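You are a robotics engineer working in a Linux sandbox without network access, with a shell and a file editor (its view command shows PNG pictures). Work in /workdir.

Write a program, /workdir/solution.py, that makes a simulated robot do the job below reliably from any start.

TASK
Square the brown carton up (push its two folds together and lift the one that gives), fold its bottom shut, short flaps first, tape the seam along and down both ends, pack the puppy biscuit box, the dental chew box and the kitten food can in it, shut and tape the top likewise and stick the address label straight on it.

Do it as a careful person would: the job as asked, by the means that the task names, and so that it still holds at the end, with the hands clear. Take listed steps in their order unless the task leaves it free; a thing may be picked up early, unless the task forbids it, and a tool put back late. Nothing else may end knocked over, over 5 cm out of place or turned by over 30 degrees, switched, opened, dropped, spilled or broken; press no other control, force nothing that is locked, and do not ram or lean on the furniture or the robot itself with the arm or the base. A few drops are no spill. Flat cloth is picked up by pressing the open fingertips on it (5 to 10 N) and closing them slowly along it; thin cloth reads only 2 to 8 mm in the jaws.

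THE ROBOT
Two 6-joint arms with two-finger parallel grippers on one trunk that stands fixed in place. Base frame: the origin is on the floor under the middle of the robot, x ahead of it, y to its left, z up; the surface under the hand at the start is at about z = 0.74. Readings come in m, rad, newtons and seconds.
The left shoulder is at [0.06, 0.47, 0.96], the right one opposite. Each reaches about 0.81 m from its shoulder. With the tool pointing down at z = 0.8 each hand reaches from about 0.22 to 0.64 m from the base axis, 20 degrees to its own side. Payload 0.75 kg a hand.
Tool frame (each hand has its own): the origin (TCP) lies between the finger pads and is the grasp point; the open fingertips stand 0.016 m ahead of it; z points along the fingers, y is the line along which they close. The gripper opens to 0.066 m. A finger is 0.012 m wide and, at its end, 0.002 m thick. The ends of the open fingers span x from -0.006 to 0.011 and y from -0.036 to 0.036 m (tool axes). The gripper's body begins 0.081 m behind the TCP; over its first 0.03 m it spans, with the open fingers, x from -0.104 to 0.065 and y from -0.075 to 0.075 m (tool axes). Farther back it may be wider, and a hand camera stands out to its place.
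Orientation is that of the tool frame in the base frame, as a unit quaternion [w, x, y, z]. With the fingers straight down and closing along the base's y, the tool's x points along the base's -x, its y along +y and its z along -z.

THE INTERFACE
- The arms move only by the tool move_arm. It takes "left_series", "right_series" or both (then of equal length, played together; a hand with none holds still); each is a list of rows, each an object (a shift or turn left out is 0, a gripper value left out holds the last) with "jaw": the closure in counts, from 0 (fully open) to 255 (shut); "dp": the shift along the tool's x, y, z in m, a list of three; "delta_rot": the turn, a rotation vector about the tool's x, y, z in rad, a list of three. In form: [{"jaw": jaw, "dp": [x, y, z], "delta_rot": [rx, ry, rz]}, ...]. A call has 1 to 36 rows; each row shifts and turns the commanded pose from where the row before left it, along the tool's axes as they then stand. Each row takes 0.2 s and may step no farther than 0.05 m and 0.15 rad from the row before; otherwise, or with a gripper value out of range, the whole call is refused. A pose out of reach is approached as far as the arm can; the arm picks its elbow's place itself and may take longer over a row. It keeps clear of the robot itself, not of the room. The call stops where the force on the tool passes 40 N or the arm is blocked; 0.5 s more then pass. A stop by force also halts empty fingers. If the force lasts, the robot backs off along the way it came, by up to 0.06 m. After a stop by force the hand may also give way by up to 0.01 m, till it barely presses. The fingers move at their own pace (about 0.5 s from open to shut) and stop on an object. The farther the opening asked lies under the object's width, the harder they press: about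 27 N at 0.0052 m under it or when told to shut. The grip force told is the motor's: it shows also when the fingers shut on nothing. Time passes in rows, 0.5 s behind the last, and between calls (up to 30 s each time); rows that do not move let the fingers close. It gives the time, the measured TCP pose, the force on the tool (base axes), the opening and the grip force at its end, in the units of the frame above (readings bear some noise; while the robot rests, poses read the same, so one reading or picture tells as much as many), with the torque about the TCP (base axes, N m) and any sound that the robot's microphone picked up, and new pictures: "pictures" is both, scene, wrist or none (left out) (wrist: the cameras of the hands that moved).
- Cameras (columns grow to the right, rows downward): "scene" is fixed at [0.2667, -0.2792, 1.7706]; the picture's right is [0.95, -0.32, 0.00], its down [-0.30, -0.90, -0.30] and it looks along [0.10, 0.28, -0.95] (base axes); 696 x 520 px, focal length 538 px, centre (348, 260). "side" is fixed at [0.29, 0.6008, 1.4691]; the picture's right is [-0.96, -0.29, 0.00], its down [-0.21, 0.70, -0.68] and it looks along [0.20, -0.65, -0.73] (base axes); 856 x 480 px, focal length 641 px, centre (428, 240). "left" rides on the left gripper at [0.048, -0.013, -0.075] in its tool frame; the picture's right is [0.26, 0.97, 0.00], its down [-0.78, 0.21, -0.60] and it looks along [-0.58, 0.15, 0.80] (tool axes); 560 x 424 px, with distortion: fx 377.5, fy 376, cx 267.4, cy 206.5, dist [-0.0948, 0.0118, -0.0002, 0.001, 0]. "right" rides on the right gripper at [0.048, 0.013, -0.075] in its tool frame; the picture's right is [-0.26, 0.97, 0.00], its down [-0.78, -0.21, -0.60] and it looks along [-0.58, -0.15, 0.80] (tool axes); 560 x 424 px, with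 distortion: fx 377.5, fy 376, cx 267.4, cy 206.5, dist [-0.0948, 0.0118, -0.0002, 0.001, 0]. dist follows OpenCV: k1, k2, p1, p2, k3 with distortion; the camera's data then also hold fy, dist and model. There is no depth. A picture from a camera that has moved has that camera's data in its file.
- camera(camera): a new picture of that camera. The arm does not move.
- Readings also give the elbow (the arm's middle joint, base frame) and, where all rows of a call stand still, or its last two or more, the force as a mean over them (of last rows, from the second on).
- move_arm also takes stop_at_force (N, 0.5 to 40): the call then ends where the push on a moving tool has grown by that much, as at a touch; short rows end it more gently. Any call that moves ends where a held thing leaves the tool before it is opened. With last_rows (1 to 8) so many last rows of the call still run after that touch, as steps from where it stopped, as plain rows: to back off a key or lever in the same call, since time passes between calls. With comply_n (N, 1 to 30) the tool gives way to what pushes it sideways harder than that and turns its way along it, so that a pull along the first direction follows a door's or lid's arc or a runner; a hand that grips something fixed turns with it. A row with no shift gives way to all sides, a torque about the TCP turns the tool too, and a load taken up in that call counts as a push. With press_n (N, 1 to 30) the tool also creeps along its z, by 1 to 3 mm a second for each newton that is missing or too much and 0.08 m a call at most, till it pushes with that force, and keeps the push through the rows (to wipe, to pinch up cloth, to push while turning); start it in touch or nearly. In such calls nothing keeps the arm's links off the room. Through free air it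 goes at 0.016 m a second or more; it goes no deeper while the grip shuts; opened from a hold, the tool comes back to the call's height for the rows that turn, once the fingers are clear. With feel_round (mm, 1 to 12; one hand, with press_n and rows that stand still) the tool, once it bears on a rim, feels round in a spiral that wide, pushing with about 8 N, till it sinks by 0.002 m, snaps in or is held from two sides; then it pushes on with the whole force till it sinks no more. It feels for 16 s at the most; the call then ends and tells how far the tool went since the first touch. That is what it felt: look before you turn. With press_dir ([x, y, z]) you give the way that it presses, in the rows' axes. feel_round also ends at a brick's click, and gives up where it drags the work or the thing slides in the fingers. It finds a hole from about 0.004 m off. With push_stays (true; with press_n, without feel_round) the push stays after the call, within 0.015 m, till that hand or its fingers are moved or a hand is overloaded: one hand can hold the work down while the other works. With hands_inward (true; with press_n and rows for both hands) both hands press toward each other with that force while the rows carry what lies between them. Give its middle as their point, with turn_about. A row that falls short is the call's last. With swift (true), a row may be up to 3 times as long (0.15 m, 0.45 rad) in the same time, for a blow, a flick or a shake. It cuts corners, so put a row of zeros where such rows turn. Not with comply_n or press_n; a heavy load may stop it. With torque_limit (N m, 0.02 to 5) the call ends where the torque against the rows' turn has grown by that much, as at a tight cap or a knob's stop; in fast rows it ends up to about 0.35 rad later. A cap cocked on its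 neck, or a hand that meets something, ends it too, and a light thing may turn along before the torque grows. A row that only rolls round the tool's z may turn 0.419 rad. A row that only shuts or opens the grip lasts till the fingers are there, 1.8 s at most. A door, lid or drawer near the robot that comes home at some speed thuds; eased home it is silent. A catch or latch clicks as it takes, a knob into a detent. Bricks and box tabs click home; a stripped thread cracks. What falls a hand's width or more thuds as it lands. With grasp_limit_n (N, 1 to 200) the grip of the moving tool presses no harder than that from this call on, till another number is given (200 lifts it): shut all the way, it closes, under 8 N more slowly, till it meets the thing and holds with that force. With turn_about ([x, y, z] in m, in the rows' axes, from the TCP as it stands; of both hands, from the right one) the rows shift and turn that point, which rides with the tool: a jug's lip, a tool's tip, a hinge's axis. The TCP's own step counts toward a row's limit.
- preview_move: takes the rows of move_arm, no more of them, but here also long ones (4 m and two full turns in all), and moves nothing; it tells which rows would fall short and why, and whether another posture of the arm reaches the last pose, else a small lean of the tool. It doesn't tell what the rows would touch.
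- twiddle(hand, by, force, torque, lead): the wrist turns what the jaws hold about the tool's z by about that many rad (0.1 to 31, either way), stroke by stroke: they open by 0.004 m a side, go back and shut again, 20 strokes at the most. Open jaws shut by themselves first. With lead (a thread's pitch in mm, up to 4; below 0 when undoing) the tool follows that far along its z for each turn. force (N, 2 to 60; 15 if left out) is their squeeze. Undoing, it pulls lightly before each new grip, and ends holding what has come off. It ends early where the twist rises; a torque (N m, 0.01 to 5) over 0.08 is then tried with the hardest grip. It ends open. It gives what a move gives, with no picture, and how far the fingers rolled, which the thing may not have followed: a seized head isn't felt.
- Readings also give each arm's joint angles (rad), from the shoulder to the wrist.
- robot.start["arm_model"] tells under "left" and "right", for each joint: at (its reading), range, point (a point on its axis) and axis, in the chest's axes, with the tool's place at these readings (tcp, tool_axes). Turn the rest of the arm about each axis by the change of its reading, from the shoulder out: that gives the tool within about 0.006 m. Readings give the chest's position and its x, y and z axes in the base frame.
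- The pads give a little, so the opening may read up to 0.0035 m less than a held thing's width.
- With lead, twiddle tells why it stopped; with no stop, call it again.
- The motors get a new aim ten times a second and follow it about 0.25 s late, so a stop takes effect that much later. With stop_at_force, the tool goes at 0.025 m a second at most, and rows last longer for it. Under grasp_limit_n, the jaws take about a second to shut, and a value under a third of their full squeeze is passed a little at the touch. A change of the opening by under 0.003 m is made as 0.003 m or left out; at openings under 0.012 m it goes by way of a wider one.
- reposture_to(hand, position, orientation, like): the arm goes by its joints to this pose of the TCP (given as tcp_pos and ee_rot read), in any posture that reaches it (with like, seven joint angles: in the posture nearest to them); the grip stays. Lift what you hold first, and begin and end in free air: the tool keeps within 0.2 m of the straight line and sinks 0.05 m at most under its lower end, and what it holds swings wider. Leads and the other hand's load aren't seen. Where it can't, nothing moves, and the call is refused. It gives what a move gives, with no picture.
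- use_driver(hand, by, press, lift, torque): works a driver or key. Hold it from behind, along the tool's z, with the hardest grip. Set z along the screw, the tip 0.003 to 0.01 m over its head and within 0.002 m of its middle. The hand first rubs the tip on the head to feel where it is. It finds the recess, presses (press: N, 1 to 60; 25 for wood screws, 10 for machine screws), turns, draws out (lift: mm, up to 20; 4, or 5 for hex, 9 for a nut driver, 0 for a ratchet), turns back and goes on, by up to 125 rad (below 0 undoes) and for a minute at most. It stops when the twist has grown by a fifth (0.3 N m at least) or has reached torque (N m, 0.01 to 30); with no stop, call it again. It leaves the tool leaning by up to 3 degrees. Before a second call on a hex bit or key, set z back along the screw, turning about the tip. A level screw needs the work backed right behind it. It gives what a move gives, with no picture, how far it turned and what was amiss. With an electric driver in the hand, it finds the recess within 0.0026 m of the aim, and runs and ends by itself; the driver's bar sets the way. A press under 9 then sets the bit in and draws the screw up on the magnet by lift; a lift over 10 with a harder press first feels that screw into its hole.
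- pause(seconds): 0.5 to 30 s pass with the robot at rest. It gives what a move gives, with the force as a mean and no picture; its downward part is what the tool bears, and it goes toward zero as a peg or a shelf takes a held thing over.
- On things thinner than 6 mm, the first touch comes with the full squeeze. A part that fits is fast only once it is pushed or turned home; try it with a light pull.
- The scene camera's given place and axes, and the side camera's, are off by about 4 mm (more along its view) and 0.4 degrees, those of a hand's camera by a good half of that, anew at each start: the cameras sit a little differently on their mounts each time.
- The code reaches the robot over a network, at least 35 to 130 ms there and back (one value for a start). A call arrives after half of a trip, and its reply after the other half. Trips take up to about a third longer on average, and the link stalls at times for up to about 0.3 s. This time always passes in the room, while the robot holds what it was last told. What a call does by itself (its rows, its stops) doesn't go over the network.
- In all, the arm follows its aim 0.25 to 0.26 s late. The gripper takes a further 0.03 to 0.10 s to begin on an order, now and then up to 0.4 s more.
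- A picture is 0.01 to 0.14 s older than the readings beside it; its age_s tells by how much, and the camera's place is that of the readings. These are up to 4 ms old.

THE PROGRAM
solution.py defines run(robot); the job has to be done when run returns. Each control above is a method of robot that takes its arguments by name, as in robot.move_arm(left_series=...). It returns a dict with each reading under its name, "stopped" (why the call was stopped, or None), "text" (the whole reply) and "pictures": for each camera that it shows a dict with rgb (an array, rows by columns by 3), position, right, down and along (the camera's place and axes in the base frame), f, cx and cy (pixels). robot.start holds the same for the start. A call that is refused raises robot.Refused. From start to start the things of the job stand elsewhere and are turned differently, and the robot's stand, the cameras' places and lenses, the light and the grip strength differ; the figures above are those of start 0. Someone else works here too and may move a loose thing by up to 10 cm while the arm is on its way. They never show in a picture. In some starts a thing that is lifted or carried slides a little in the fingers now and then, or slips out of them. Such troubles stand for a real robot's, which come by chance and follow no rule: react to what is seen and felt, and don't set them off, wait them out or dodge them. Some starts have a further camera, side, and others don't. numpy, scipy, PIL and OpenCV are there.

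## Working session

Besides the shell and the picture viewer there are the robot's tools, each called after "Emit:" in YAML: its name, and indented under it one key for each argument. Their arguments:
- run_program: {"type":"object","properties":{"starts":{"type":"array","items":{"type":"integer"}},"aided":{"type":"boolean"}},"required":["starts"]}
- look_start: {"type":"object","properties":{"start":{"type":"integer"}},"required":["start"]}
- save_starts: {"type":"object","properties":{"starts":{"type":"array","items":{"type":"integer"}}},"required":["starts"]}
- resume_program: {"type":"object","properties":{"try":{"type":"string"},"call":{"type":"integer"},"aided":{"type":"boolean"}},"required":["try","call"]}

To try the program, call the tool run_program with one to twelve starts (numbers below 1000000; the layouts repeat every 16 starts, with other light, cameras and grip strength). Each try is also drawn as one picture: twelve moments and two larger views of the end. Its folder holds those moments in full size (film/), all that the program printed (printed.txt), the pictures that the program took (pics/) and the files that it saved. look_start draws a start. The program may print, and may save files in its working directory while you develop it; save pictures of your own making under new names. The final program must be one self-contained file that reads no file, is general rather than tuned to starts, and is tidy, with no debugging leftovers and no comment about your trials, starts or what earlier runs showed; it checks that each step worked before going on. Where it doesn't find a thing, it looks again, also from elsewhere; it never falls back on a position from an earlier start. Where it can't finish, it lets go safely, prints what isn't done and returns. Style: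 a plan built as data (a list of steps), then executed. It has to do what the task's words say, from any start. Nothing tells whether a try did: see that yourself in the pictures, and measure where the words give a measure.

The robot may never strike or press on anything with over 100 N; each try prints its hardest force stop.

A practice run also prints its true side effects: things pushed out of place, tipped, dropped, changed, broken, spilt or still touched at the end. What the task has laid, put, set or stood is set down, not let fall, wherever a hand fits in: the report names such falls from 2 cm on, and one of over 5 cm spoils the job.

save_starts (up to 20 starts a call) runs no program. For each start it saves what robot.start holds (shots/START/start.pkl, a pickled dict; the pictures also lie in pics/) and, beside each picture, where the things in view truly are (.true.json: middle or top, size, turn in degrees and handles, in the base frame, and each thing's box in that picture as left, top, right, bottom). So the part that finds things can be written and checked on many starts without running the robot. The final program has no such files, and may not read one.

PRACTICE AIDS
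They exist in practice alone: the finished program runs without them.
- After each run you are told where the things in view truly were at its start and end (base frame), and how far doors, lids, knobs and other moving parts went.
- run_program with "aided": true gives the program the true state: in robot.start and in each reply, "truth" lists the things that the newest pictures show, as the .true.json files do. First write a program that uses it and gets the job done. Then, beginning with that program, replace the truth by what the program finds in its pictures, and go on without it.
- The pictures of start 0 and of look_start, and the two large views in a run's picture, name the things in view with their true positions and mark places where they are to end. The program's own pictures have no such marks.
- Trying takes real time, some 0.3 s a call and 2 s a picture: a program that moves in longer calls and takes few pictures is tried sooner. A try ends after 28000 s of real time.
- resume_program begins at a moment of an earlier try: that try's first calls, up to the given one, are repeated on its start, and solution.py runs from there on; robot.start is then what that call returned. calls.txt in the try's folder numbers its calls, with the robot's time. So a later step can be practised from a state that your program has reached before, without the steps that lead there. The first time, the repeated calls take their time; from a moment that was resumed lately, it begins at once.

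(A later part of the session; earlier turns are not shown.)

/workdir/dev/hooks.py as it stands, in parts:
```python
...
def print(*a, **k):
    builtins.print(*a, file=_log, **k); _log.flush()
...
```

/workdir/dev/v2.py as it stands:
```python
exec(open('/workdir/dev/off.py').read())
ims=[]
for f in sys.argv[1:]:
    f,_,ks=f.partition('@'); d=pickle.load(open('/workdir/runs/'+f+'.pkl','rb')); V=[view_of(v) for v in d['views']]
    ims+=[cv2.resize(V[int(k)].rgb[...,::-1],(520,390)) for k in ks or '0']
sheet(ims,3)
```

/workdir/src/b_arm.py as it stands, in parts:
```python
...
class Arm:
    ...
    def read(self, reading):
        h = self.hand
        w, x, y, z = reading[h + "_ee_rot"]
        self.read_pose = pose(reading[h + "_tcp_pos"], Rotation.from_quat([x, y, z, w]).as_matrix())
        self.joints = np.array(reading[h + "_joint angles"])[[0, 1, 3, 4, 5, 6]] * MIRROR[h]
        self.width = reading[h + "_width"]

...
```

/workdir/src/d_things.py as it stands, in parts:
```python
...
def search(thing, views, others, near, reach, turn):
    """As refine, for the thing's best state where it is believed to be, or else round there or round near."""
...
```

```bash
cd /workdir && grep -A200 "STEP 12" runs/141_start202/log.txt | cut -c1-170 | grep -v "^   \.\[" | head -120
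```

```text
STEP 12 tape the top [406] t=901.6
  plan scripts 0.4 hold_roll:-1 hold_swivel:-15 last_lead:62 rise:0.09 change:0.03
  plan taking_the_gun 0.0 
  see[408] tape gun q0.78/1 [349,-553] 4 err[5,1] -0.9 z0.769 t0
   g[414] goal[219,-350,3] m[2,1,3] true[385,-281,32] off[-1,0,-1] p0 F[1,-1,-6] w22 lm[1,-1,8] 
  plan showing_the_gun 0.0 
  grip[421] [69,3,19] 41.4 sw0.9 q0.61 err handle[-3,2,9] centre[-6,4,8]
  plan holding_shut 0.1 hold_roll:-1 hold_pitch:55
   g[423] goal[127,25,265] m[2,3,2] true[118,-6,100] off[0,0,0] p0 F[-2,-3,-6] w22 lm[-1,-3,1] 
   g[424] goal[127,25,265] m[2,3,2] true[119,-6,100] off[0,0,0] p0 F[-2,-2,-6] w22 lm[3,4,1] 
  see[426] brown carton q0.72/1 [387,-130] [-24,90,90,90,90,90] err[4,7,1] 3.6 | C[345,-214,792] y152 t90 wall=89 bt=90 fb=90 ft=90 lb=90 lt=90 rt=90 
  plan taping 0.4 last_lead:56 rise:0.09 change:0.06 hover:(-0.01, 0.025)
   g[428] goal[146,16,-45] m[2,0,0] true[157,15,-57] off[0,0,0] p0 F[-5,-2,-4] w22 lm[3,4,2] 
   g[429] goal[134,15,-45] m[-9,1,2] true[137,16,-56] off[-1,0,0] p6 F[7,4,-5] w22 lm[3,4,2] 
   g[430] goal[134,15,-10] m[-14,0,3] true[136,17,-21] off[-8,0,0] p7 F[6,0,-6] w22 lm[3,4,1] 
   g[431] goal[146,16,-45] m[-8,-2,-2] true[149,16,-60] off[-8,0,0] p0 F[1,1,-2] w22 lm[3,4,1] 
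   g[432] goal[134,15,-45] m[-9,2,3] true[135,21,-56] off[-3,1,1] p6 F[9,3,-5] w22 lm[3,4,1] 
   g[433] goal[134,15,-10] m[-15,2,4] true[137,22,-23] off[-9,1,1] p8 F[5,0,-7] w22 lm[3,4,1] 
   g[434] goal[146,16,-45] m[-8,-1,0] true[147,21,-60] off[-9,1,1] p0 F[-4,-3,-4] w22 lm[3,4,1] 
   g[435] goal[134,15,-45] m[-9,0,3] true[137,22,-57] off[-4,1,1] p6 F[10,3,-4] w22 lm[3,4,1] 
   g[436] goal[134,15,-10] m[-15,2,4] true[139,25,-25] off[-9,1,1] p8 F[7,1,-7] w23 lm[3,4,1] 
   g[437] goal[146,16,-45] m[-9,-1,0] true[146,23,-61] off[-9,1,1] p0 F[1,1,-3] w22 lm[3,4,2] 
   g[438] goal[134,15,-45] m[-12,1,3] true[137,25,-60] off[-3,2,1] p8 F[10,3,-4] w22 lm[3,4,2] 
   g[439] goal[134,15,-10] m[-25,3,3] true[135,27,-27] off[-12,1,1] p9 F[5,0,-8] w23 lm[3,4,2] 
Trouble, trying to tape the top: the tape does not stick to the carton.
   g[440] goal[109,19,-7] m[5,3,6] true[136,33,-22] off[0,0,0] p0 F[2,0,-6] w23 lm[1,-1,4] 
   g[441] goal[109,19,-7] m[5,3,7] true[136,32,-21] off[0,0,0] p0 F[2,1,-6] w23 lm[1,-1,4] 
   g[442] goal[111,4,53] m[4,0,4] true[125,13,38] off[0,0,0] p0 F[1,-1,-7] w22 lm[1,-1,2] 
  see[444] brown carton q0.71/1 [390,-130] [-25,90,90,85,90,50] err[4,-1,1] -0.7 | C[352,-210,792] y156 t90 wall=89 bt=45 fb=90 ft=53 lb=90 lt=88 rt=88 
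  plan laying_the_gun_down 0.0 
  see[452] tape gun q0.75/1 [354,-543] 2 err[5,1] -0.9 z0.769 t0
   MOVED [454] puppy biscuit box [363,-178,766]->[362,-164,766]
  see[457] brown carton q0.69/1 [384,-119] [-23,90,90,51,90,45] err[5,1,1] 0.3 | C[347,-201,792] y157 t90 wall=89 bt=42 fb=90 ft=47 lb=90 lt=88 rb=90 rt=88 
  CHECK FAILED
  plan scripts 0.5 hold_roll:-1 hold_pitch:55 hold_swivel:-15 last_lead:62 rise:0.09 change:0.045 hover:(-0.01, 0.025)
  plan taking_the_gun 0.0 swivel:5
  see[459] tape gun q0.78/1 [354,-543] 2 err[5,1] -0.9 z0.769 t0
   g[465] goal[199,-370,3] m[3,-3,4] true[372,-313,32] off[0,0,1] p0 F[1,-1,-5] w22 lm[3,-5,0] 
  plan showing_the_gun 0.0 
  grip[472] [62,0,19] 42.2 sw-0.2 q0.63 err handle[-1,0,4] centre[-3,0,3]
  plan holding_shut 0.1 hold_pitch:62
   g[474] goal[128,27,265] m[1,2,1] true[120,-3,96] off[0,0,0] p0 F[-2,-2,-4] w22 lm[0,-2,0] 
   g[475] goal[128,27,265] m[1,2,1] true[120,-3,96] off[0,0,0] p0 F[-2,-1,-5] w22 lm[1,3,-2] 
  see[477] brown carton q0.69/1 [385,-112] [-21,90,90,90,90,90] err[5,8,1] 2.3 | C[347,-201,792] y157 t90 wall=89 bt=90 fb=90 ft=90 lb=90 lt=90 rt=90 
  plan taping 0.3 last_lead:56 rise:0.09 change:0.0 hover:(-0.01, 0.025)
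   g[479] goal[148,16,-45] m[1,0,-2] true[153,15,-53] off[0,0,0] p0 F[-5,-4,-4] w22 lm[0,2,-3] 
   g[480] goal[136,15,-45] m[-7,0,4] true[137,18,-49] off[-1,0,1] p7 F[10,4,-4] w22 lm[1,3,-3] 
   g[481] goal[136,15,-10] m[-16,2,3] true[138,20,-17] off[-7,0,1] p8 F[6,0,-6] w23 lm[1,3,-3] 
   g[482] goal[148,16,-45] m[-9,-2,-1] true[145,17,-54] off[-7,0,1] p0 F[0,-1,-2] w22 lm[1,3,-3] 
   g[483] goal[136,15,-45] m[-10,1,4] true[137,22,-52] off[-1,2,2] p8 F[10,3,-4] w22 lm[1,3,-3] 
   g[484] goal[136,15,-10] m[-20,3,5] true[137,24,-19] off[-10,1,2] p9 F[5,1,-7] w23 lm[1,3,-3] 
   g[485] goal[148,16,-45] m[-10,2,1] true[143,29,-55] off[-10,1,2] p0 F[-5,-4,-4] w22 lm[1,3,-3] 
   g[486] goal[136,15,-45] m[-12,0,3] true[139,26,-57] off[-3,0,1] p8 F[11,3,-4] w23 lm[1,3,-3] 
   g[487] goal[136,15,-10] m[-25,2,4] true[138,28,-23] off[-12,0,1] p9 F[7,1,-7] w24 lm[1,3,-3] 
   g[488] goal[148,16,-45] m[-12,-2,-2] true[141,31,-61] off[-12,0,1] p0 F[1,0,-3] w22 lm[1,3,-3] 
   g[489] goal[136,15,-45] m[-19,1,3] true[136,36,-60] off[-4,1,3] p9 F[9,3,-4] w23 lm[1,3,-3] 
   g[490] goal[136,15,-10] m[-28,4,5] true[137,32,-25] off[-17,2,3] p10 F[8,0,-7] w24 lm[1,3,-3] 
Trouble, trying to tape the top: the tape does not stick to the carton.
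   g[491] goal[108,19,-5] m[6,0,5] true[139,31,-19] off[0,0,0] p0 F[2,1,-7] w23 lm[0,0,2] 
   g[492] goal[108,19,-5] m[6,0,5] true[140,31,-19] off[0,0,0] p0 F[2,1,-6] w23 lm[0,0,3] 
   g[493] goal[108,19,45] m[5,-1,4] true[125,28,31] off[0,0,0] p0 F[2,0,-6] w22 lm[-2,-4,4] 
  see[495] brown carton q0.70/1 [383,-121] [-23,90,90,104,90,50] err[4,-1,1] -0.3 | C[347,-201,792] y157 t90 wall=89 bt=46 fb=90 ft=53 lb=90 lt=88 rt=88 
  plan laying_the_gun_down 0.0 
   MOVED [496] puppy biscuit box [362,-164,766]->[350,-153,766]
  see[503] tape gun q0.79/1 [360,-552] 6 err[4,0] -0.2 z0.769 t0
  see[508] brown carton q0.66/1 [368,-106] [-17,90,90,51,90,44] err[5,2,1] 0.6 | C[338,-191,792] y162 t90 wall=89 bt=43 fb=90 ft=45 lb=90 lt=88 rt=88 
  CHECK FAILED
  plan scripts 0.8 hold_pitch:62 last_lead:56 rise:0.09 change:0.015
  plan taking_the_gun 0.0 
  see[510] tape gun q0.78/1 [361,-551] 6 err[5,1] -0.0 z0.769 t0
   g[516] goal[194,-396,3] m[3,-1,3] true[370,-353,32] off[0,0,0] p0 F[0,0,-6] w22 lm[2,-1,4] 
  plan showing_the_gun 0.0 
   MOVED [520] dental chew box [439,-112,763]->[413,-76,763]
  grip[523] [65,-1,18] 41.0 sw-0.5 q0.58 err handle[-1,-2,6] centre[-2,-1,5]
  plan holding_shut 0.1 hold_pitch:62
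   g[525] goal[128,27,265] m[2,3,0] true[120,-5,97] off[0,0,0] p0 F[-1,-2,-4] w22 lm[3,-1,-1] 
   g[526] goal[128,27,265] m[1,3,0] true[120,-5,97] off[0,0,0] p0 F[-2,-1,-5] w22 lm[0,3,-3] 
  see[528] brown carton q0.67/1 [371,-101] [-15,90,90,90,90,90] err[8,7,1] 2.5 | C[338,-191,792] y162 t90 wall=89 bt=90 fb=90 ft=90 lt=90 rt=90 
  plan taping 0.7 last_lead:56 rise:0.09 retreat:(-0.035, 0, 0.012)
   g[530] goal[151,15,-45] m[-1,-2,-4] true[151,13,-55] off[0,0,0] p0 F[0,1,-2] w22 lm[1,3,-3] 
   g[531] goal[139,15,-45] m[-11,0,4] true[135,17,-50] off[1,2,3] p8 F[10,4,-4] w22 lm[0,2,-3] 
   g[532] goal[139,15,-10] m[-23,4,4] true[136,22,-20] off[-11,1,3] p9 F[6,0,-7] w23 lm[0,3,-3] 
   g[533] goal[151,15,-45] m[-12,-2,-1] true[141,19,-56] off[-11,1,3] p0 F[0,0,-4] w22 lm[0,3,-3] 
   g[534] goal[139,15,-45] m[-14,2,4] true[137,24,-54] off[-2,2,4] p9 F[10,3,-4] w23 lm[0,3,-3] 
   g[535] goal[139,15,-10] m[-25,4,5] true[138,28,-21] off[-14,2,4] p10 F[8,1,-8] w23 lm[0,2,-2] 
   g[536] goal[151,15,-45] m[-14,1,2] true[138,31,-55] off[-14,2,4] p0 F[-5,-3,-4] w22 lm[0,3,-3] 
   g[537] goal[139,15,-45] m[-18,2,5] true[138,28,-57] off[-4,1,2] p9 F[11,3,-4] w23 lm[0,3,-3] 
   g[538] goal[139,15,-10] m[-32,3,3] true[138,25,-25] off[-16,1,2] p10 F[7,1,-7] w24 lm[0,3,-3] rip
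   g[539] goal[111,13,22] m[-16,1,5] true[108,22,16] off[-16,1,2] p0 F[5,3,-5] w22 lm[0,3,-3] 
   g[540] goal[88,12,13] m[0,-1,6] true[103,14,10] off[-5,0,-1] p8 F[2,2,6] w22 lm[0,2,-2] 
   g[541] goal[55,11,13] m[-1,-4,7] true[66,10,10] off[-5,1,6] p8 F[3,2,2] w22 lm[0,2,-2] rip
   g[542] goal[21,10,13] m[-2,0,7] true[32,14,10] off[-4,4,7] p8 F[3,2,3] w22 lm[0,2,-2] rip
   g[543] goal[-12,8,13] m[0,0,8] true[-1,12,10] off[-3,3,7] p8 F[2,3,2] w22 lm[0,2,-2] rip
   g[544] goal[-10,7,13] m[-4,0,8] true[-3,13,9] off[-2,4,8] p8 F[0,-2,1] w22 lm[2,-1,2] 
   TXT 545 left hand out of reach, approached as far as the arm can: row 10 (row 10: the arm would meet the robot's body; short by 0.006 m and 0.017 rad)
Trouble, trying to tape the top: a move was stopped (out of reach).
   g[546] goal[-14,6,20] m[0,3,6] true[-3,16,17] off[0,0,0] p0 F[0,0,-6] w22 lm[0,3,25] 
   g[547] goal[-14,6,20] m[-1,4,7] true[-3,16,17] off[0,0,0] p0 F[1,1,-5] w22 lm[0,4,25] 
   g[548] goal[-14,6,70] m[0,7,14] true[-3,20,74] off[0,0,0] p0 F[1,0,-7] w22 lm[-1,5,25] 
  see[550] brown carton q0.72/1 [367,-108] [-19,90,90,88,90,91] err[6,-2,1] 0.0 | C[335,-189,792] y161 t90 wall=89 bt=90 fb=90 ft=90 lt=90 rt=90 
  plan laying_the_gun_down 0.0 
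  see[559] tape gun q0.78/1 [358,-551] 6 err[5,1] -0.2 z0.769 t0
  see[565] brown carton q0.73/1 [365,-107] [-18,90,90,91,90,89] err[4,-1,1] 0.8 | C[335,-189,792] y161 t90 wall=89 bt=90 fb=90 ft=90 lt=90 rt=90 
  CHECK FAILED
NOT DONE tape the top
END [565] t=1247.7
```

```bash
cd /workdir && grep -A200 "STEP 12" runs/141_start211/log.txt | cut -c1-150 | head -42; sed -n '/^class Load/,/^def route/p' src/b_arm.py
```

```text
STEP 12 tape the top [411] t=851.6
  plan scripts 0.4 hold_roll:-1 hold_pitch:38 hold_swivel:-15 last_lead:62 rise:0.09 change:0.0 hover:(-0.01, 0.025)
  plan taking_the_gun 0.0 
  see[413] tape gun q0.75/1 [346,-562] 2 err[-19,1] -1.5 z0.769 t0
   .[414] r[413,-559,788] m[-2,1,-4] F[0,-1,2] w46 C[349,-192,792] y149 t90 wall=89 bb=90 bt=51 fb=90 ft=52 lt=88 rb=90 rt=88  
   .[415] r[413,-559,748] m[-1,0,-1] F[-4,0,6] w46 C[349,-192,792] y149 t90 wall=89 bb=90 bt=51 fb=90 ft=52 lt=88 rb=90 rt=88  
   .[416] r[413,-559,748] m[0,1,-1] F[-4,1,5] w22 C[349,-192,792] y149 t90 wall=89 bb=90 bt=51 fb=90 ft=52 lt=88 rb=90 rt=88  
   .[417] r[413,-559,758] m[1,1,-2] F[2,-2,-7] w22 C[349,-192,792] y149 t90 wall=89 bb=90 bt=51 fb=90 ft=52 lt=88 rb=90 rt=88  
   .[418] r[413,-559,788] m[0,2,0] F[2,-1,-6] w22 C[349,-192,792] y149 t90 wall=89 bb=90 bt=51 fb=90 ft=52 lt=88 rb=90 rt=88  
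   g[419] goal[244,-369,3] m[4,0,1] true[412,-294,-13] off[2,0,3] p0 F[1,0,-5] w22 lm[-2,0,3] 
  plan showing_the_gun 0.0 
  grip[426] [28,8,7] 44.3 sw2.3 q0.19 err handle[-13,-4,2] centre[-13,-5,1]
  plan holding_shut 0.1 hold_roll:-1 hold_pitch:55
   g[428] goal[122,18,265] m[-1,1,5] true[99,-1,69] off[0,0,0] p0 F[0,1,-5] w22 lm[-1,-2,-1] 
   g[429] goal[121,18,265] m[-1,2,6] true[99,0,70] off[0,0,0] p0 F[0,0,-6] w22 lm[0,3,-1] 
  see[431] brown carton q0.86/1 [387,-120] [-32,90,90,90,90,90] err[-7,-2,1] -0.6 | C[350,-193,792] y149 t90 wall=89 bb=90 bt=90 fb=90 ft=90 lb=90 lt=
  plan taping 0.3 last_lead:62 rise:0.09 change:0.045
   g[433] goal[143,-7,-45] m[-2,1,-6] true[152,11,-50] off[0,0,0] p0 F[0,0,-2] w22 lm[-1,2,0] 
   g[434] goal[131,-7,-45] m[-10,2,4] true[139,11,-42] off[2,-1,4] p6 F[8,4,-4] w22 lm[0,2,0] rip
   g[435] goal[131,-7,-10] m[-25,6,5] true[136,14,-11] off[-10,0,4] p7 F[5,0,-7] w24 lm[0,2,0] 
   g[436] goal[102,-7,23] m[-13,2,5] true[94,2,24] off[-10,0,4] p0 F[2,5,-3] w22 lm[0,2,0] 
   g[437] goal[79,-6,12] m[-3,-4,-2] true[86,-4,10] off[-1,-2,1] p8 F[2,3,5] w22 lm[0,2,0] snap, rip
   g[438] goal[66,-6,12] m[0,-1,-3] true[77,-6,10] off[1,1,-2] p8 F[2,3,4] w22 lm[0,2,-1] rip
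   g[439] goal[53,-6,12] m[1,-1,-4] true[66,-5,10] off[1,2,-3] p8 F[2,3,2] w22 lm[0,2,-1] 
   g[440] goal[39,-6,12] m[2,0,-5] true[53,-1,10] off[0,3,-4] p8 F[1,3,3] w22 lm[0,2,-1] rip
   g[441] goal[39,-6,12] m[0,1,-4] true[54,-2,10] off[-1,3,-5] p8 F[1,4,4] w22 lm[1,0,-1] 
   g[443] goal[39,-6,12] m[0,-1,-6] true[53,-2,10] off[-1,3,-5] p8 F[1,3,3] w22 lm[-2,3,-2] 
   g[444] goal[-61,-5,12] m[0,2,-13] true[-42,8,10] off[-1,3,-5] p8 F[2,-4,1] w22 lm[-2,3,-2] rip, rip, rip
   g[445] goal[-101,-5,12] m[-2,3,-18] true[-84,11,11] off[-1,1,-13] p8 F[2,-2,3] w22 lm[-2,3,-2] rip, rip
   g[447] goal[-154,-4,-18] m[-4,1,-17] true[-170,27,-20] off[0,0,-15] p0 F[4,-3,-2] w22 lm[-2,3,-2] rip
   g[448] goal[-142,-4,-18] m[21,-3,3] true[-133,22,-2] off[3,-1,-3] p8 F[-6,4,-6] w22 lm[-2,3,-2] 
   g[449] goal[-154,-4,-24] m[-1,-2,-2] true[-168,24,-12] off[3,-1,-3] p0 F[4,-2,-3] w22 lm[-2,3,-2] 
   g[450] goal[-142,-4,-24] m[23,-3,5] true[-133,23,-7] off[4,0,-2] p9 F[-7,3,-6] w22 lm[-2,3,-2] 
   g[451] goal[-154,-4,-30] m[0,1,0] true[-168,25,-17] off[4,0,-2] p0 F[3,-3,-3] w22 lm[-2,3,-2] 
   g[452] goal[-142,-4,-30] m[25,-4,6] true[-132,20,-15] off[4,0,-2] p10 F[-9,3,-7] w22 lm[-2,3,-2] 
   g[454] goal[-251,-5,95] m[-2,0,-4] true[-232,11,103] off[4,0,-2] p0 F[3,-5,-6] w22 lm[0,0,-1] snap
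  plan laying_the_gun_down 0.0 
   .[458] r[606,-594,816] m[-2,5,-8] F[0,0,-1] w22 C[350,-191,792] y149 t90 wall=89 bt=90 ft=90 lt=90 rt=90  
   .[459] r[404,-557,760] m[-2,3,-6] F[-3,1,1] w22 C[350,-191,792] y149 t90 wall=89 bt=90 ft=90 lt=90 rt=90  
   .[460] r[404,-557,748] m[2,3,-1] F[-7,-1,14] w22 C[350,-191,792] y149 t90 wall=89 bt=90 ft=90 lt=90 rt=90  
   .[461] r[404,-557,748] m[3,5,-1] F[-4,2,9] w46 C[350,-191,792] y149 t90 wall=89 bt=90 ft=90 lt=90 rt=90  
   .[462] r[404,-557,878] m[0,6,-3] F[1,0,0] w66 C[350,-191,792] y149 t90 wall=89 bt=90 ft=90 lt=90 rt=90  
class Load:
    """What a hand carries: a thing in whose frame the tool has the pose grip, and the point with which it touches."""

    def __init__(self, thing=None, grip=np.eye(4), share=1.0, touch=None):
        self.thing, self.grip = thing, grip
        self.parts = placed(inv(grip), thing.own) if thing else []
        self.skin = skin(self.parts, 0.02) if thing else np.zeros((0, 3))
        self.mass, self.centre = (share * thing.mass, apply(inv(grip), thing.centre)) if thing else (0.0, 0 * Z)
        self.touch = TIP * Z if touch is None else apply(inv(grip), touch)


class Arm:
    """One soft arm. It leads each wanted pose by the sag and the friction of its joints, and by the wanted push."""

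    def __init__(self, hand, reading):
        self.hand, self.opening, self.load, self.anchored = hand, OPEN, Load(), False
        self.zero, self.flex, self.play, self.way = np.zeros((4, 6))
        self.read(reading)
        self.sent = self.read_pose
        self.stay()

    def read(self, reading):
        h = self.hand
        w, x, y, z = reading[h + "_ee_rot"]
        self.read_pose = pose(reading[h + "_tcp_pos"], Rotation.from_quat([x, y, z, w]).as_matrix())
        self.joints = np.array(reading[h + "_joint angles"])[[0, 1, 3, 4, 5, 6]] * MIRROR[h]
        self.width = reading[h + "_width"]

    def weight_lag(self, q):
        T, points, torque = levers(self.hand, q)
        lag = sum(sag * torque(point, Z) for sag, point in zip(SAG, points))
        return lag + torque(apply(T, self.load.centre), 9.81 * self.load.mass * Z) / STIFFNESS

    def error(self, lag):
        """How far the joints truly stand from their readings."""
        return self.zero - self.flex * lag - self.play * np.tanh(lag / 0.0005)

    @property
    def true_joints(self):
        return self.joints + self.error(self.weight_lag(self.joints))

    @property
    def pose(self):
        return forward(self.hand, self.true_joints)[0]

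    @property
    def miss(self):
        """How far the point that touches stands from its goal."""
        return apply(self.pose, self.load.touch) - apply(self.goal, self.load.touch)

    def stay(self):
        """Want the pose that the arm has now."""
        self.q, self.goal, self.push, self.offset = self.true_joints, self.pose, np.zeros(3), np.zeros(3)

    def feel(self, steering=0.7):
        """From now on allow for where the surface truly is along the push, and steer against the miss across it."""
        way = self.push / max(np.linalg.norm(self.push), 1e-9)
        steered = self.offset - steering * self.miss
        self.offset = np.clip(steered + way * (way @ (self.miss - steered)), -0.015, 0.015)

    def skin(self, q):
        return np.vstack([*arm_skin(self.hand, q, self.opening), apply(forward(self.hand, q)[0], self.load.skin)])

    def parts(self, q):
        return arm_parts(self.hand, q, self.opening) + placed(forward(self.hand, q)[0], self.load.parts)

    def lead(self, q, way, push):
        """The pose to command so that the joints come to q and the hand pushes as wanted."""
        lag = self.weight_lag(q)
        friction = way * (FRICTION + FRICTION_PER_LOAD * np.abs(lag))
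        return forward(self.hand, q - self.error(lag) + lag + friction + give(self.hand, q, self.load, push))[0]

    def follow(self, stations):
        """The commanded poses and openings along a list of (pose, push, opening), and the state that they end in."""
        commands, q, way = [], self.q, self.way
        for T, push, opening in stations:
            last, wanted = q, shifted(T, self.offset)
            if max(gap(forward(self.hand, q)[0], wanted)) > 1e-6:
                q = posture(self.hand, wanted)
            if np.abs(q - last).max() > 1.5:
                raise Failure(f"the {self.hand} wrist would have to swing round")
            way = np.clip(way + (q - last) / 0.002, -1, 1)
            commands.append((self.lead(q, way, push), opening))
        return commands, (T, q, way, push)


def route(arm, goal, obstacles, margin=0.03):
```

```bash
cd /workdir && cat > dev/far.py <<'EOF'
import re,glob,sys
import numpy as np
for run in sorted(sum([glob.glob('/workdir/runs/'+g) for g in sys.argv[1:]],[])):
    L=open(run+'/log.txt').read().split('\n'); out=''
    for i,l in enumerate(L):
        m=re.match(r'STEP (\d+)',l)
        if m: step=int(m[1])
        if 'plan taping' in l:
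            S=[x for x in L[:i] if re.search(r'see\[\d+\] brown carton q',x) and 'err' in x][-2:]
            P=[re.search(r'err\[(.*?)\] (\S+) \| C\[(.*?)\] y(\S+)',x) for x in S]
            if out: print(out)
            out=run.split('/')[-1].replace('_start','.')+f':{step}'
            if all(P):
                e=[np.array(eval(p[1]))[:2] for p in P]; c=[np.array(eval(p[3]))[:2] for p in P]
                out+=f' moved{(c[1]-c[0]).tolist()} {float(P[1][4])-float(P[0][4]):.0f} derr{(e[1]-e[0]).tolist()} {float(P[0][2]):.1f}>{float(P[1][2]):.1f} '.replace(', ',',')
        m=re.search(r'g\[\d+\] goal\[(-?\d+),(-?\d+),(-?\d+)\] m\[(.*?)\] true\[(.*?),(.*?),(.*?)\] off\[(.*?)\] p([1-9]\d?) F(\S+) w\d+ lm\S+ ?(.*)',l)
        if m and int(m[1])>-110 and out: out+=(' F' if int(m[3])<0 else ' ')+m[6]+'*'*m[11].count('rip')
    if out: print(out)
EOF
python3 dev/far.py '141_*' '136_*' '132_*' | cut -c1-170
```

```text
132.1:5 moved[-1,-2] 0 derr[-1,3] 0.5>0.9  F11 F11* -1** -1* 1* 0* -1 0 -3* 0*
132.1:12 moved[1,0] 0 derr[-1,1] 0.9>1.1  F15 F6** -2** -1* -1 1* 2 3 -2*** -3**
132.14:5 moved[0,0] 1 derr[0,0] 0.4>-1.0  F0** -6** -5* 0* 2* -1 4 3* 3*
132.14:12 moved[0,0] 0 derr[-3,1] 0.4>0.4  F8* 0** 1* 3 2 9 8 2*** 2**
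132.19:5 moved[0,0] -1 derr[0,0] -1.9>-0.9  F10** 1* -1* 0* -2* 0 0 3** 6*
132.19:12 moved[0,0] 0 derr[1,2] -0.2>-0.0  F15 F17 F20 F20
132.19:12 moved[0,0] 0 derr[0,0] -0.6>0.1  F13** -1** -8* -8 -7* -7 -6 0*** 1**
132.20:5 moved[0,0] -1 derr[-1,0] -1.0>-0.5  F7** 1** 3* 5* 3* 2 4 6** 8**
132.20:12 moved[0,0] 0 derr[0,0] -0.4>-0.4  F8** -4** 1 1* 3 6 5 2*** 4**
132.22:5 moved[-1,-2] 0 derr[0,1] -0.3>-0.3  F3* -2* -3* 0* 0* -3 1 -1* 4*
132.22:12 moved[0,0] 0 derr[-2,0] 1.1>1.1  F5* -4** -5* -5* -3* -2 -3 -3** 4*
132.28:5 moved[0,-1] 0 derr[0,0] -0.7>-0.9  F3** -5** 2* 4* 3* 1 7 5* 5**
132.28:12 moved[0,0] 0 derr[-2,1] -0.2>-0.2  F10** -2* 7* 5* 2* 0 3 2* 3*
132.32:5 moved[0,0] 0 derr[0,0] -0.2>-0.4  F4* -2** -3* -1* -1* 0 0 -2* 0*
132.32:5 moved[-1,-3] 0 derr[2,-1] -0.7>-0.7  F1* -5** -5* -1* -1* -1 2 -1** -2*
132.32:5 moved[-1,-3] 0 derr[1,-1] -0.6>-0.4  F3* -4** -3* 0* -1* 0 2 1** -1*
132.40:5 moved[0,0] 0 derr[1,1] -0.6>-0.8  F5** -1** 5* 6* 6* 3 7 5* 7*
132.43:5 moved[0,-1] 0 derr[0,4] 0.5>0.3 
132.43:5 moved[-1,-1] 0 derr[0,5] 0.1>0.2 
132.43:5 moved[-1,-1] -1 derr[0,4] -0.9>0.3 
132.7:5 moved[-1,-1] 0 derr[2,-2] -0.1>-0.4  F4 F6** -2** 3* 3* 5* 3 3 3* 5**
132.7:12 moved[0,0] 0 derr[0,-1] 0.3>0.2  F7** -1** 0* 1* 1* 0 1 3* 4**
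132.9:5 moved[0,-1] 0 derr[0,1] -0.7>0.0  F6** 0** 1* 4* 3* 1 7 5** 4**
132.9:12 moved[0,0] 0 derr[0,2] 0.6>0.7  F10** -1** 4* 3* 4 4 5 3*** 2**
136.1:5 moved[0,0] 0 derr[0,1] 0.0>-0.0  F4 F5* -5** -3* -1* -1* -2 0 2* 3*
136.1:12 moved[0,0] 0 derr[-1,1] 0.1>0.6  F8* F9 -5* -4* 2* 1* 1 0 0** 1**
136.1:12 moved[3,-3] 0 derr[1,0] -0.0>0.3  F6* F3* -6** -3* -4* -1* -1 -2 -2** 3**
136.100:5 moved[0,-1] 0 derr[-1,-1] -0.8>-0.7  F5* F7* 1** 5* 6* 8* 5 5 5** 7*
136.100:12 moved[0,-1] 0 derr[0,0] -0.5>-0.2  F3* F4* -3** 0* 1 4 6 5 1*** -1**
136.102:5 moved[-1,-2] 0 derr[-1,0] -0.4>-0.5  F0* F0** -9** -5* -4* -1* -5 -4 -4** -2*
136.102:12 moved[0,-1] 0 derr[0,0] 0.9>0.9  F5* F4* -8** -7* -6 -5* -2 -3 -1*** -1**
136.106:5 moved[-1,-2] 0 derr[0,0] 0.3>-0.4  F3* F0* -5** 0* 1* 2* -3 1 -2* 2*
136.106:12 moved[0,0] 0 derr[-1,0] -0.0>-0.5  F3* F4* -3** -3* -2 2 2 -1 6**** 3**
136.108:5 moved[-1,-2] 0 derr[2,0] -0.0>-0.1  F4 F2 F3 F1** -4** -2* -1* 3* -3 1 1* 2*
136.108:12 moved[0,0] 0 derr[-1,1] 0.4>-0.1  F4* F6* -5* -3 -4* -3* -2 -1 -1*** -2**
136.110:5 moved[-1,-1] 0 derr[1,0] -0.6>-0.8  F2 F3* -5** -2* 2* 2* 6 9 6* 5**
136.110:12 moved[1,0] 0 derr[-1,2] 0.3>1.0  F5* F8 -2** 2* 3 2* 1 4 3*** 1**
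136.110:12 moved[2,-4] 1 derr[-1,3] -0.2>0.4  F8 F9** 1** 0* 3* 2* 2 3 1* 0**
136.111:5 moved[-1,-1] 0 derr[0,0] 0.9>0.9  F10* F13* 6** 4* 6* 4* 4 8 8** 8*
136.111:12 moved[0,0] 0 derr[0,-1] 0.7>0.7  F5* F8* 4** 6* 7* 8* 7 8 8** 6**
136.114:5 moved[0,0] 0 derr[0,1] -1.0>-1.5  F7 F10 F6 F9** -3** -3* -1* 3* 2 1 4** 4*
136.114:12 moved[0,0] 0 derr[-1,2] 0.4>0.8  F13 F16 F8* F12* -2* 2* 1 2* 3 3 9*** 7**
136.115:5 moved[-1,-1] 0 derr[2,-2] -0.8>-0.9  16* 18* -2* -3 -4* -2* 0 -3 -2* 9***
136.115:5 17* 19* 2** 1* -1* 1* 5 4 8* 14**
136.115:5 17* 19* 7* 3* 2* 4* 9 7 11* 14***
136.34:5 moved[-1,-1] 0 derr[0,0] -0.1>-0.1  F6* F8* -2** 3* 4* 4* -2 2 3** 8**
136.34:5 moved[-1,-3] 0 derr[0,0] -1.3>-0.6  F12* F15 10** 13* 12* 12* 9 13 11** 13**
136.40:5 moved[-1,-1] 0 derr[1,-2] -1.0>-1.6  F0* F6* -1* 3* 4* 6* 1 5 7* 10**
136.40:12 moved[0,0] 0 derr[-1,-1] 0.5>0.8  F9* F8* 2* 2* 4* 2 4 4 -3*** -3**
136.43:5 moved[-1,-1] 0 derr[0,1] -0.1>-0.2  F10* F11* 0* 6* 4* 2* 3 8 4* 8*
136.43:12 moved[0,0] 0 derr[0,1] 0.7>1.4  F15* F13* 4* 6* 7 6* 4 4 0*** 2*
141.201:5 moved[-1,-1] 0 derr[2,1] 0.4>0.4  F4* F8* -2* -5** -2* 0* 0 3 0* 1**
141.201:12 moved[0,0] 0 derr[-1,0] 0.6>0.6  F6* F11** 5** 6* 7 6 7 8 6*** 6*
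141.202:5 moved[0,-1] 0 derr[0,0] 0.4>0.6  F9* F12* 8** 10* 10* 13* 8 9 8* 15*
141.202:12 moved[0,0] 0 derr[0,8] 0.8>3.6  F16 F17 F21 F22 F22 F25 F25 F27
141.202:12 moved[0,0] 0 derr[0,7] 0.3>2.3  F18 F20 F22 F24 F26 F28 F36 F32
141.202:12 moved[0,0] 0 derr[3,5] 0.6>2.5  F17 F22 F24 F28 F28 F25* 14 10* 14* 12* 13
141.204:5 moved[0,-1] 0 derr[-1,0] -0.9>-1.0  F7* F7* -5** 1* 1* 2* -4 0 2* 7*
141.204:12 moved[0,0] 0 derr[-2,0] -0.0>-0.0  F6* F9* -3** 0 -1* -2 0 1 4**** -1**
141.205:5 moved[0,-1] 0 derr[1,1] -0.3>-0.3  F6* F14* 11** 13* 13* 11* 13 13 9* 10*
141.205:12 moved[0,-1] 1 derr[0,0] 0.3>-0.7  F7* F11* 7** 2* 2* 7* 4 4 3** 6**
141.206:5 moved[0,0] 0 derr[0,-1] -0.3>-0.7  F1* F2** -2** -2* 0* 3* -1 2 2* 3*
141.206:12 moved[0,0] 0 derr[0,1] 0.3>1.1  F8* F13* 9** 14* 13* 11* 12 12 5** 3**
141.208:5 moved[0,0] 0 derr[1,-1] 0.1>0.1  F-6* F0** -5** -2* -1* -2* -4 -2 -1** -4*
141.208:5 moved[-2,-4] 0 derr[1,-2] -0.1>-0.1  F-4* F-4* -7** -4* -2* -1* -7 -2 -4** -7**
141.208:5 moved[-1,-4] 0 derr[0,-2] 0.1>0.3  F-2* F0* -5** -3* 0* -3* -6 -5 -7* -11**
141.210:5 moved[0,0] 0 derr[1,0] -0.6>-0.9  F1* F3** -7** -6* -4* -3* -2 -3 -2** 3**
141.210:12 moved[0,0] 0 derr[0,0] 0.1>0.1  F5* F7* 0** 2* 3 4* 4 3 10*** 4**
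141.211:5 moved[-1,-1] 0 derr[1,-2] -0.3>-0.7  F8* F12* -4** -8* -7* -8* -9 -8 -7* -5**
141.211:12 moved[1,-1] 0 derr[-2,0] -0.6>-0.6  F11* F14 -4* -6* -5 -1* -2 -2 8*** 11**
141.211:12 moved[1,-3] 0 derr[0,0] -0.0>0.1  F12* F14* -7** -8 -5* -6 -6 -9 0*** 8**
141.211:12 moved[2,-3] 0 derr[2,-1] -0.5>-0.4  F13* F16* -6** -5* -6* -4* -2 -1 -3* 0*
141.212:5 moved[-1,-1] 0 derr[-3,1] -0.1>-0.4  F4* F4* -4** -1* -3* -1* -2 -2 -1* 0**
141.212:12 moved[0,0] 0 derr[-3,1] 0.1>-0.4  F3* F5* -4** -3 -2* -1* -2 -1 -2** -5*
141.213:5 moved[0,-2] 0 derr[4,-2] 0.5>0.5  F5* F6* 11** 14* 12* 13* 7 9 9** 8*
141.213:12 moved[0,0] 0 derr[2,-1] 0.2>0.2  F2* F7* 1** 3* 3 4* 6 4 0*** 4*
141.214:5 moved[0,-2] 0 derr[-1,2] 0.3>0.3  F-1* F3* -3** -3* -2* -1* -6 -2 -3** 1**
141.214:12 moved[1,-1] 0 derr[1,0] 0.9>0.4  F1* F5* 1** -6* -1 -2* -2 -2 -3*** 7*
141.215:5 moved[-1,-1] 0 derr[2,0] 0.1>0.0  F6* F4* 2** 6* 5* 6* -1 3 5* 10*
141.215:12 moved[0,0] 0 derr[0,2] 1.3>1.4  F10* F8* 4** 4 4* 4 4 4 4*** 7*
```

```bash
cd /workdir && python3 dev/v2.py 141_start202/look426@01
```

```text
(no output)
```

View /workdir/v/m.png

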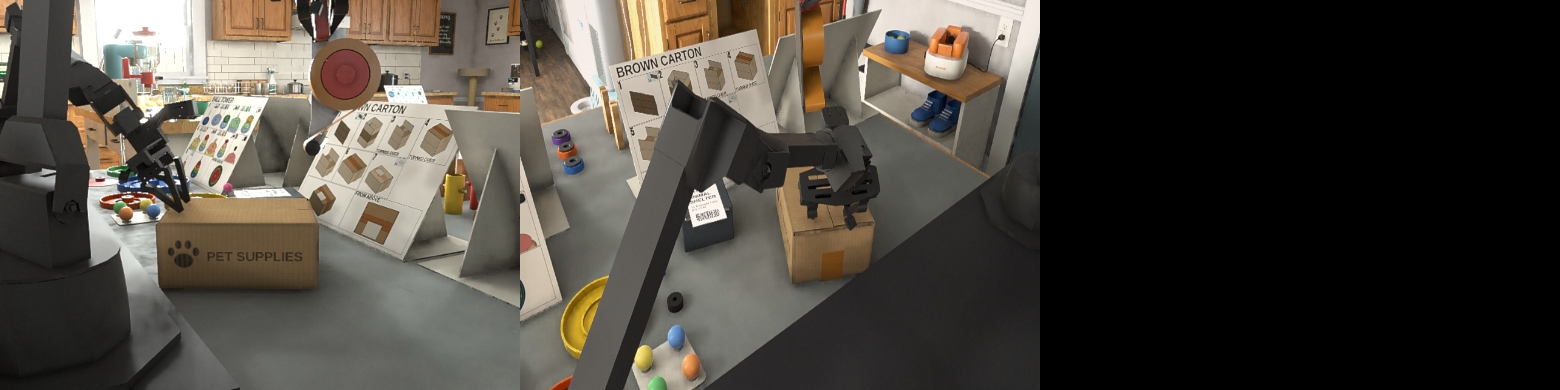

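```bash
cd /workdir && grep -A200 "STEP 13" runs/141_start212/log.txt | cut -c1-200 | sed -E 's/ C\[.*//' | head -75; echo; grep -A200 "STEP 14" runs/141_start206/log.txt | cut -c1-200 | sed -E 's/ C\[.*//' | head -24
```

```text
STEP 13 take the address label [510] t=1102.6
  plan scripts 0.3 right_lean:25 left_roll:-1
  see[514] address labe q0.58/1 [558,200] 3 err[3,0] -0.4 z0.815 t0
  plan labelling 0.0 
  see[516] address labe q0.75/1 [560,196] 3 err[5,-4] -0.2 z0.815 t0
   .[517] l[485,192,815] m[1,1,0] F[-2,1,1] w30
   .[519] l[420,189,955] m[2,-1,2] F[2,-2,-1] w0
STEP 14 stick the label on [522] t=1127.3
  see[526] brown carton q0.66/1 [399,-127] [-25,90,90,90,90,90] err[3,0,1] -0.6 |
   .[528] l[382,-73,936] m[2,0,3] F[1,-1,2] w0
   .[529] l[375,-71,860] m[-1,1,0] F[-1,0,2] w0
  plan smoothing 0.6 right_lean:25 left_roll:-1
   .[531] r[459,-109,866] m[-5,3,-2] F[1,1,1] w30
   .[532] r[459,-109,847] m[0,-3,0] F[3,1,19] w30
   .[533] l[375,-71,860] m[-2,2,-4] F[0,0,1] w8
   .[534] l[343,-56,870] m[0,0,2] F[1,-4,-2] w8
   .[535] l[307,-39,930] m[-1,0,3] F[2,-4,-1] w8
   .[537] l[416,-89,866] m[2,0,1] F[-2,4,0] w8
   .[538] l[373,-70,847] m[-2,4,0] F[-6,8,18] w52
   .[540] l[373,-70,917] m[2,-2,0] F[0,0,-1] w52 r[462,-110,931] m[-1,-5,-11] F[-2,-2,0] w52
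  see[545] brown carton q0.63/1 [402,-128] [-24,90,90,90,90,90] err[3,-1,1] -0.4 |
   TXT 547 stopped in row 8 (right hand): the arm was blocked (hand on the other arm); the commanded pose is now the measured one
Trouble, trying to stick the label on: a move was stopped (stopped in row 8 (right hand): the arm was blocked (hand on the other arm); the commanded pose is now the measured one).
   .[548] 
   .[549] 
   .[550] l[394,3,1066] m[-1,1,15] F[-2,4,-3] w66 r[412,-185,1101] m[0,0,8] F[-2,-2,-2] w66
  see[552] brown carton q0.68/1 [402,-128] [-24,90,90,90,90,90] err[3,-1,1] -0.4 |
  see[560] brown carton q0.64/1 [402,-128] [-24,90,90,90,90,90] err[3,-1,1] -0.4 |
  CHECK FAILED
  plan smoothing 0.1 left_roll:-1 left_lean:45
   .[562] r[462,-109,866] m[-1,-1,0] F[0,1,2] w30
   .[563] r[462,-109,847] m[-1,-3,0] F[0,-2,21] w28
   .[564] l[318,9,993] m[-1,1,10] F[0,-1,1] w8
   .[565] l[286,23,1003] m[3,0,2] F[1,-4,-1] w8
   .[566] l[249,40,1063] m[-1,1,-1] F[1,0,-3] w8
   .[568] l[419,-90,866] m[-1,-1,-2] F[-2,4,0] w8
   .[569] l[376,-71,847] m[-3,1,0] F[-6,8,18] w52
   .[571] l[376,-71,917] m[4,-1,2] F[0,0,-2] w52 r[465,-111,931] m[4,-1,-2] F[-4,-4,-1] w52
  see[576] brown carton q0.64/1 [407,-128] [-24,90,90,90,90,90] err[3,0,1] 0.5 |
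   TXT 578 stopped in row 8 (right hand): the arm was blocked (hand on the other arm); the commanded pose is now the measured one
Trouble, trying to stick the label on: a move was stopped (stopped in row 8 (right hand): the arm was blocked (hand on the other arm); the commanded pose is now the measured one).
   .[579] 
   .[580] 
   .[581] l[399,3,1066] m[1,1,13] F[-2,4,-3] w66 r[420,-184,1104] m[-2,-1,9] F[-3,-3,-3] w66
  see[583] brown carton q0.69/1 [407,-128] [-25,90,90,90,90,90] err[3,0,1] 0.5 |
  see[591] brown carton q0.65/1 [407,-128] [-25,90,90,90,90,90] err[3,0,1] 0.5 |
  CHECK FAILED
  plan smoothing 0.1 left_roll:-1 left_lean:45
   .[593] r[467,-109,866] m[-1,-1,-2] F[0,1,2] w30
   .[594] r[467,-109,847] m[-1,-3,0] F[-3,-3,19] w28
   .[595] l[322,9,993] m[-3,0,9] F[1,0,0] w9
   .[596] l[290,24,1003] m[0,0,3] F[2,-3,-1] w9
   .[597] l[254,40,1063] m[1,1,0] F[0,-1,-2] w9
   .[599] l[424,-89,866] m[-1,-1,0] F[-2,4,0] w9
   .[600] l[381,-70,847] m[-2,2,0] F[-6,6,18] w52
   .[602] l[381,-70,917] m[2,-2,2] F[0,0,-2] w52 r[469,-110,931] m[2,1,-2] F[-5,-4,-1] w52
  see[607] brown carton q0.64/1 [411,-126] [-24,90,90,90,90,90] err[3,0,1] 0.0 |
  see[613] address labe q0.87/1 [423,-82] -25 err[2,0] -1.2 z0.845 t0
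ALL DONE
END [613] t=1289.5

STEP 14 stick the label on [505] t=1069.0
  see[509] brown carton q0.73/1 [403,-125] [-22,90,90,90,90,90] err[1,1,1] 1.3 |
   .[511] l[383,-72,936] m[-1,-1,1] F[0,0,2] w0
   .[512] l[376,-70,860] m[-1,1,1] F[1,1,2] w0
  plan smoothing 0.1 left_roll:-1 left_lean:45
   .[514] r[462,-104,866] m[-2,0,-1] F[0,0,2] w30
   .[515] r[462,-104,847] m[-2,0,1] F[0,-1,21] w29
   .[516] l[376,-70,860] m[-1,2,-3] F[1,-1,0] w8
   .[517] l[344,-57,870] m[-1,-1,5] F[1,-3,-2] w8
   .[518] l[307,-42,930] m[-2,-1,1] F[0,-3,-2] w8
   .[520] l[418,-86,866] m[-2,1,1] F[-2,4,1] w8
   .[521] l[374,-69,847] m[-3,3,-1] F[-6,8,18] w52
   .[523] l[374,-69,917] m[2,-2,3] F[-1,0,-2] w52 r[465,-105,931] m[4,0,0] F[-6,-4,-1] w52
  see[528] brown carton q0.73/1 [405,-127] [-22,90,90,90,90,90] err[1,0,1] 0.7 |
Trouble, trying to stick the label on: the robot refused a move (it found no way there; nothing moved).
   .[532] 
   .[533] 
   .[534] l[396,8,1065] m[1,0,-2] F[0,3,-2] w66 r[418,-180,1101] m[-2,3,-1] F[-3,-4,-1] w66
  see[536] brown carton q0.80/1 [405,-126] [-22,90,90,90,90,90] err[0,2,1] 1.1 |
  see[542] brown carton q0.72/1 [405,-127] [-22,90,90,90,90,90] err[1,1,1] 0.7 |
  CHECK FAILED
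  plan smoothing 0.1 left_roll:-1 left_lean:45
   .[544] r[465,-106,866] m[-1,0,0] F[1,1,0] w30
   .[545] r[465,-106,847] m[-1,-2,0] F[-1,-2,19] w29
```

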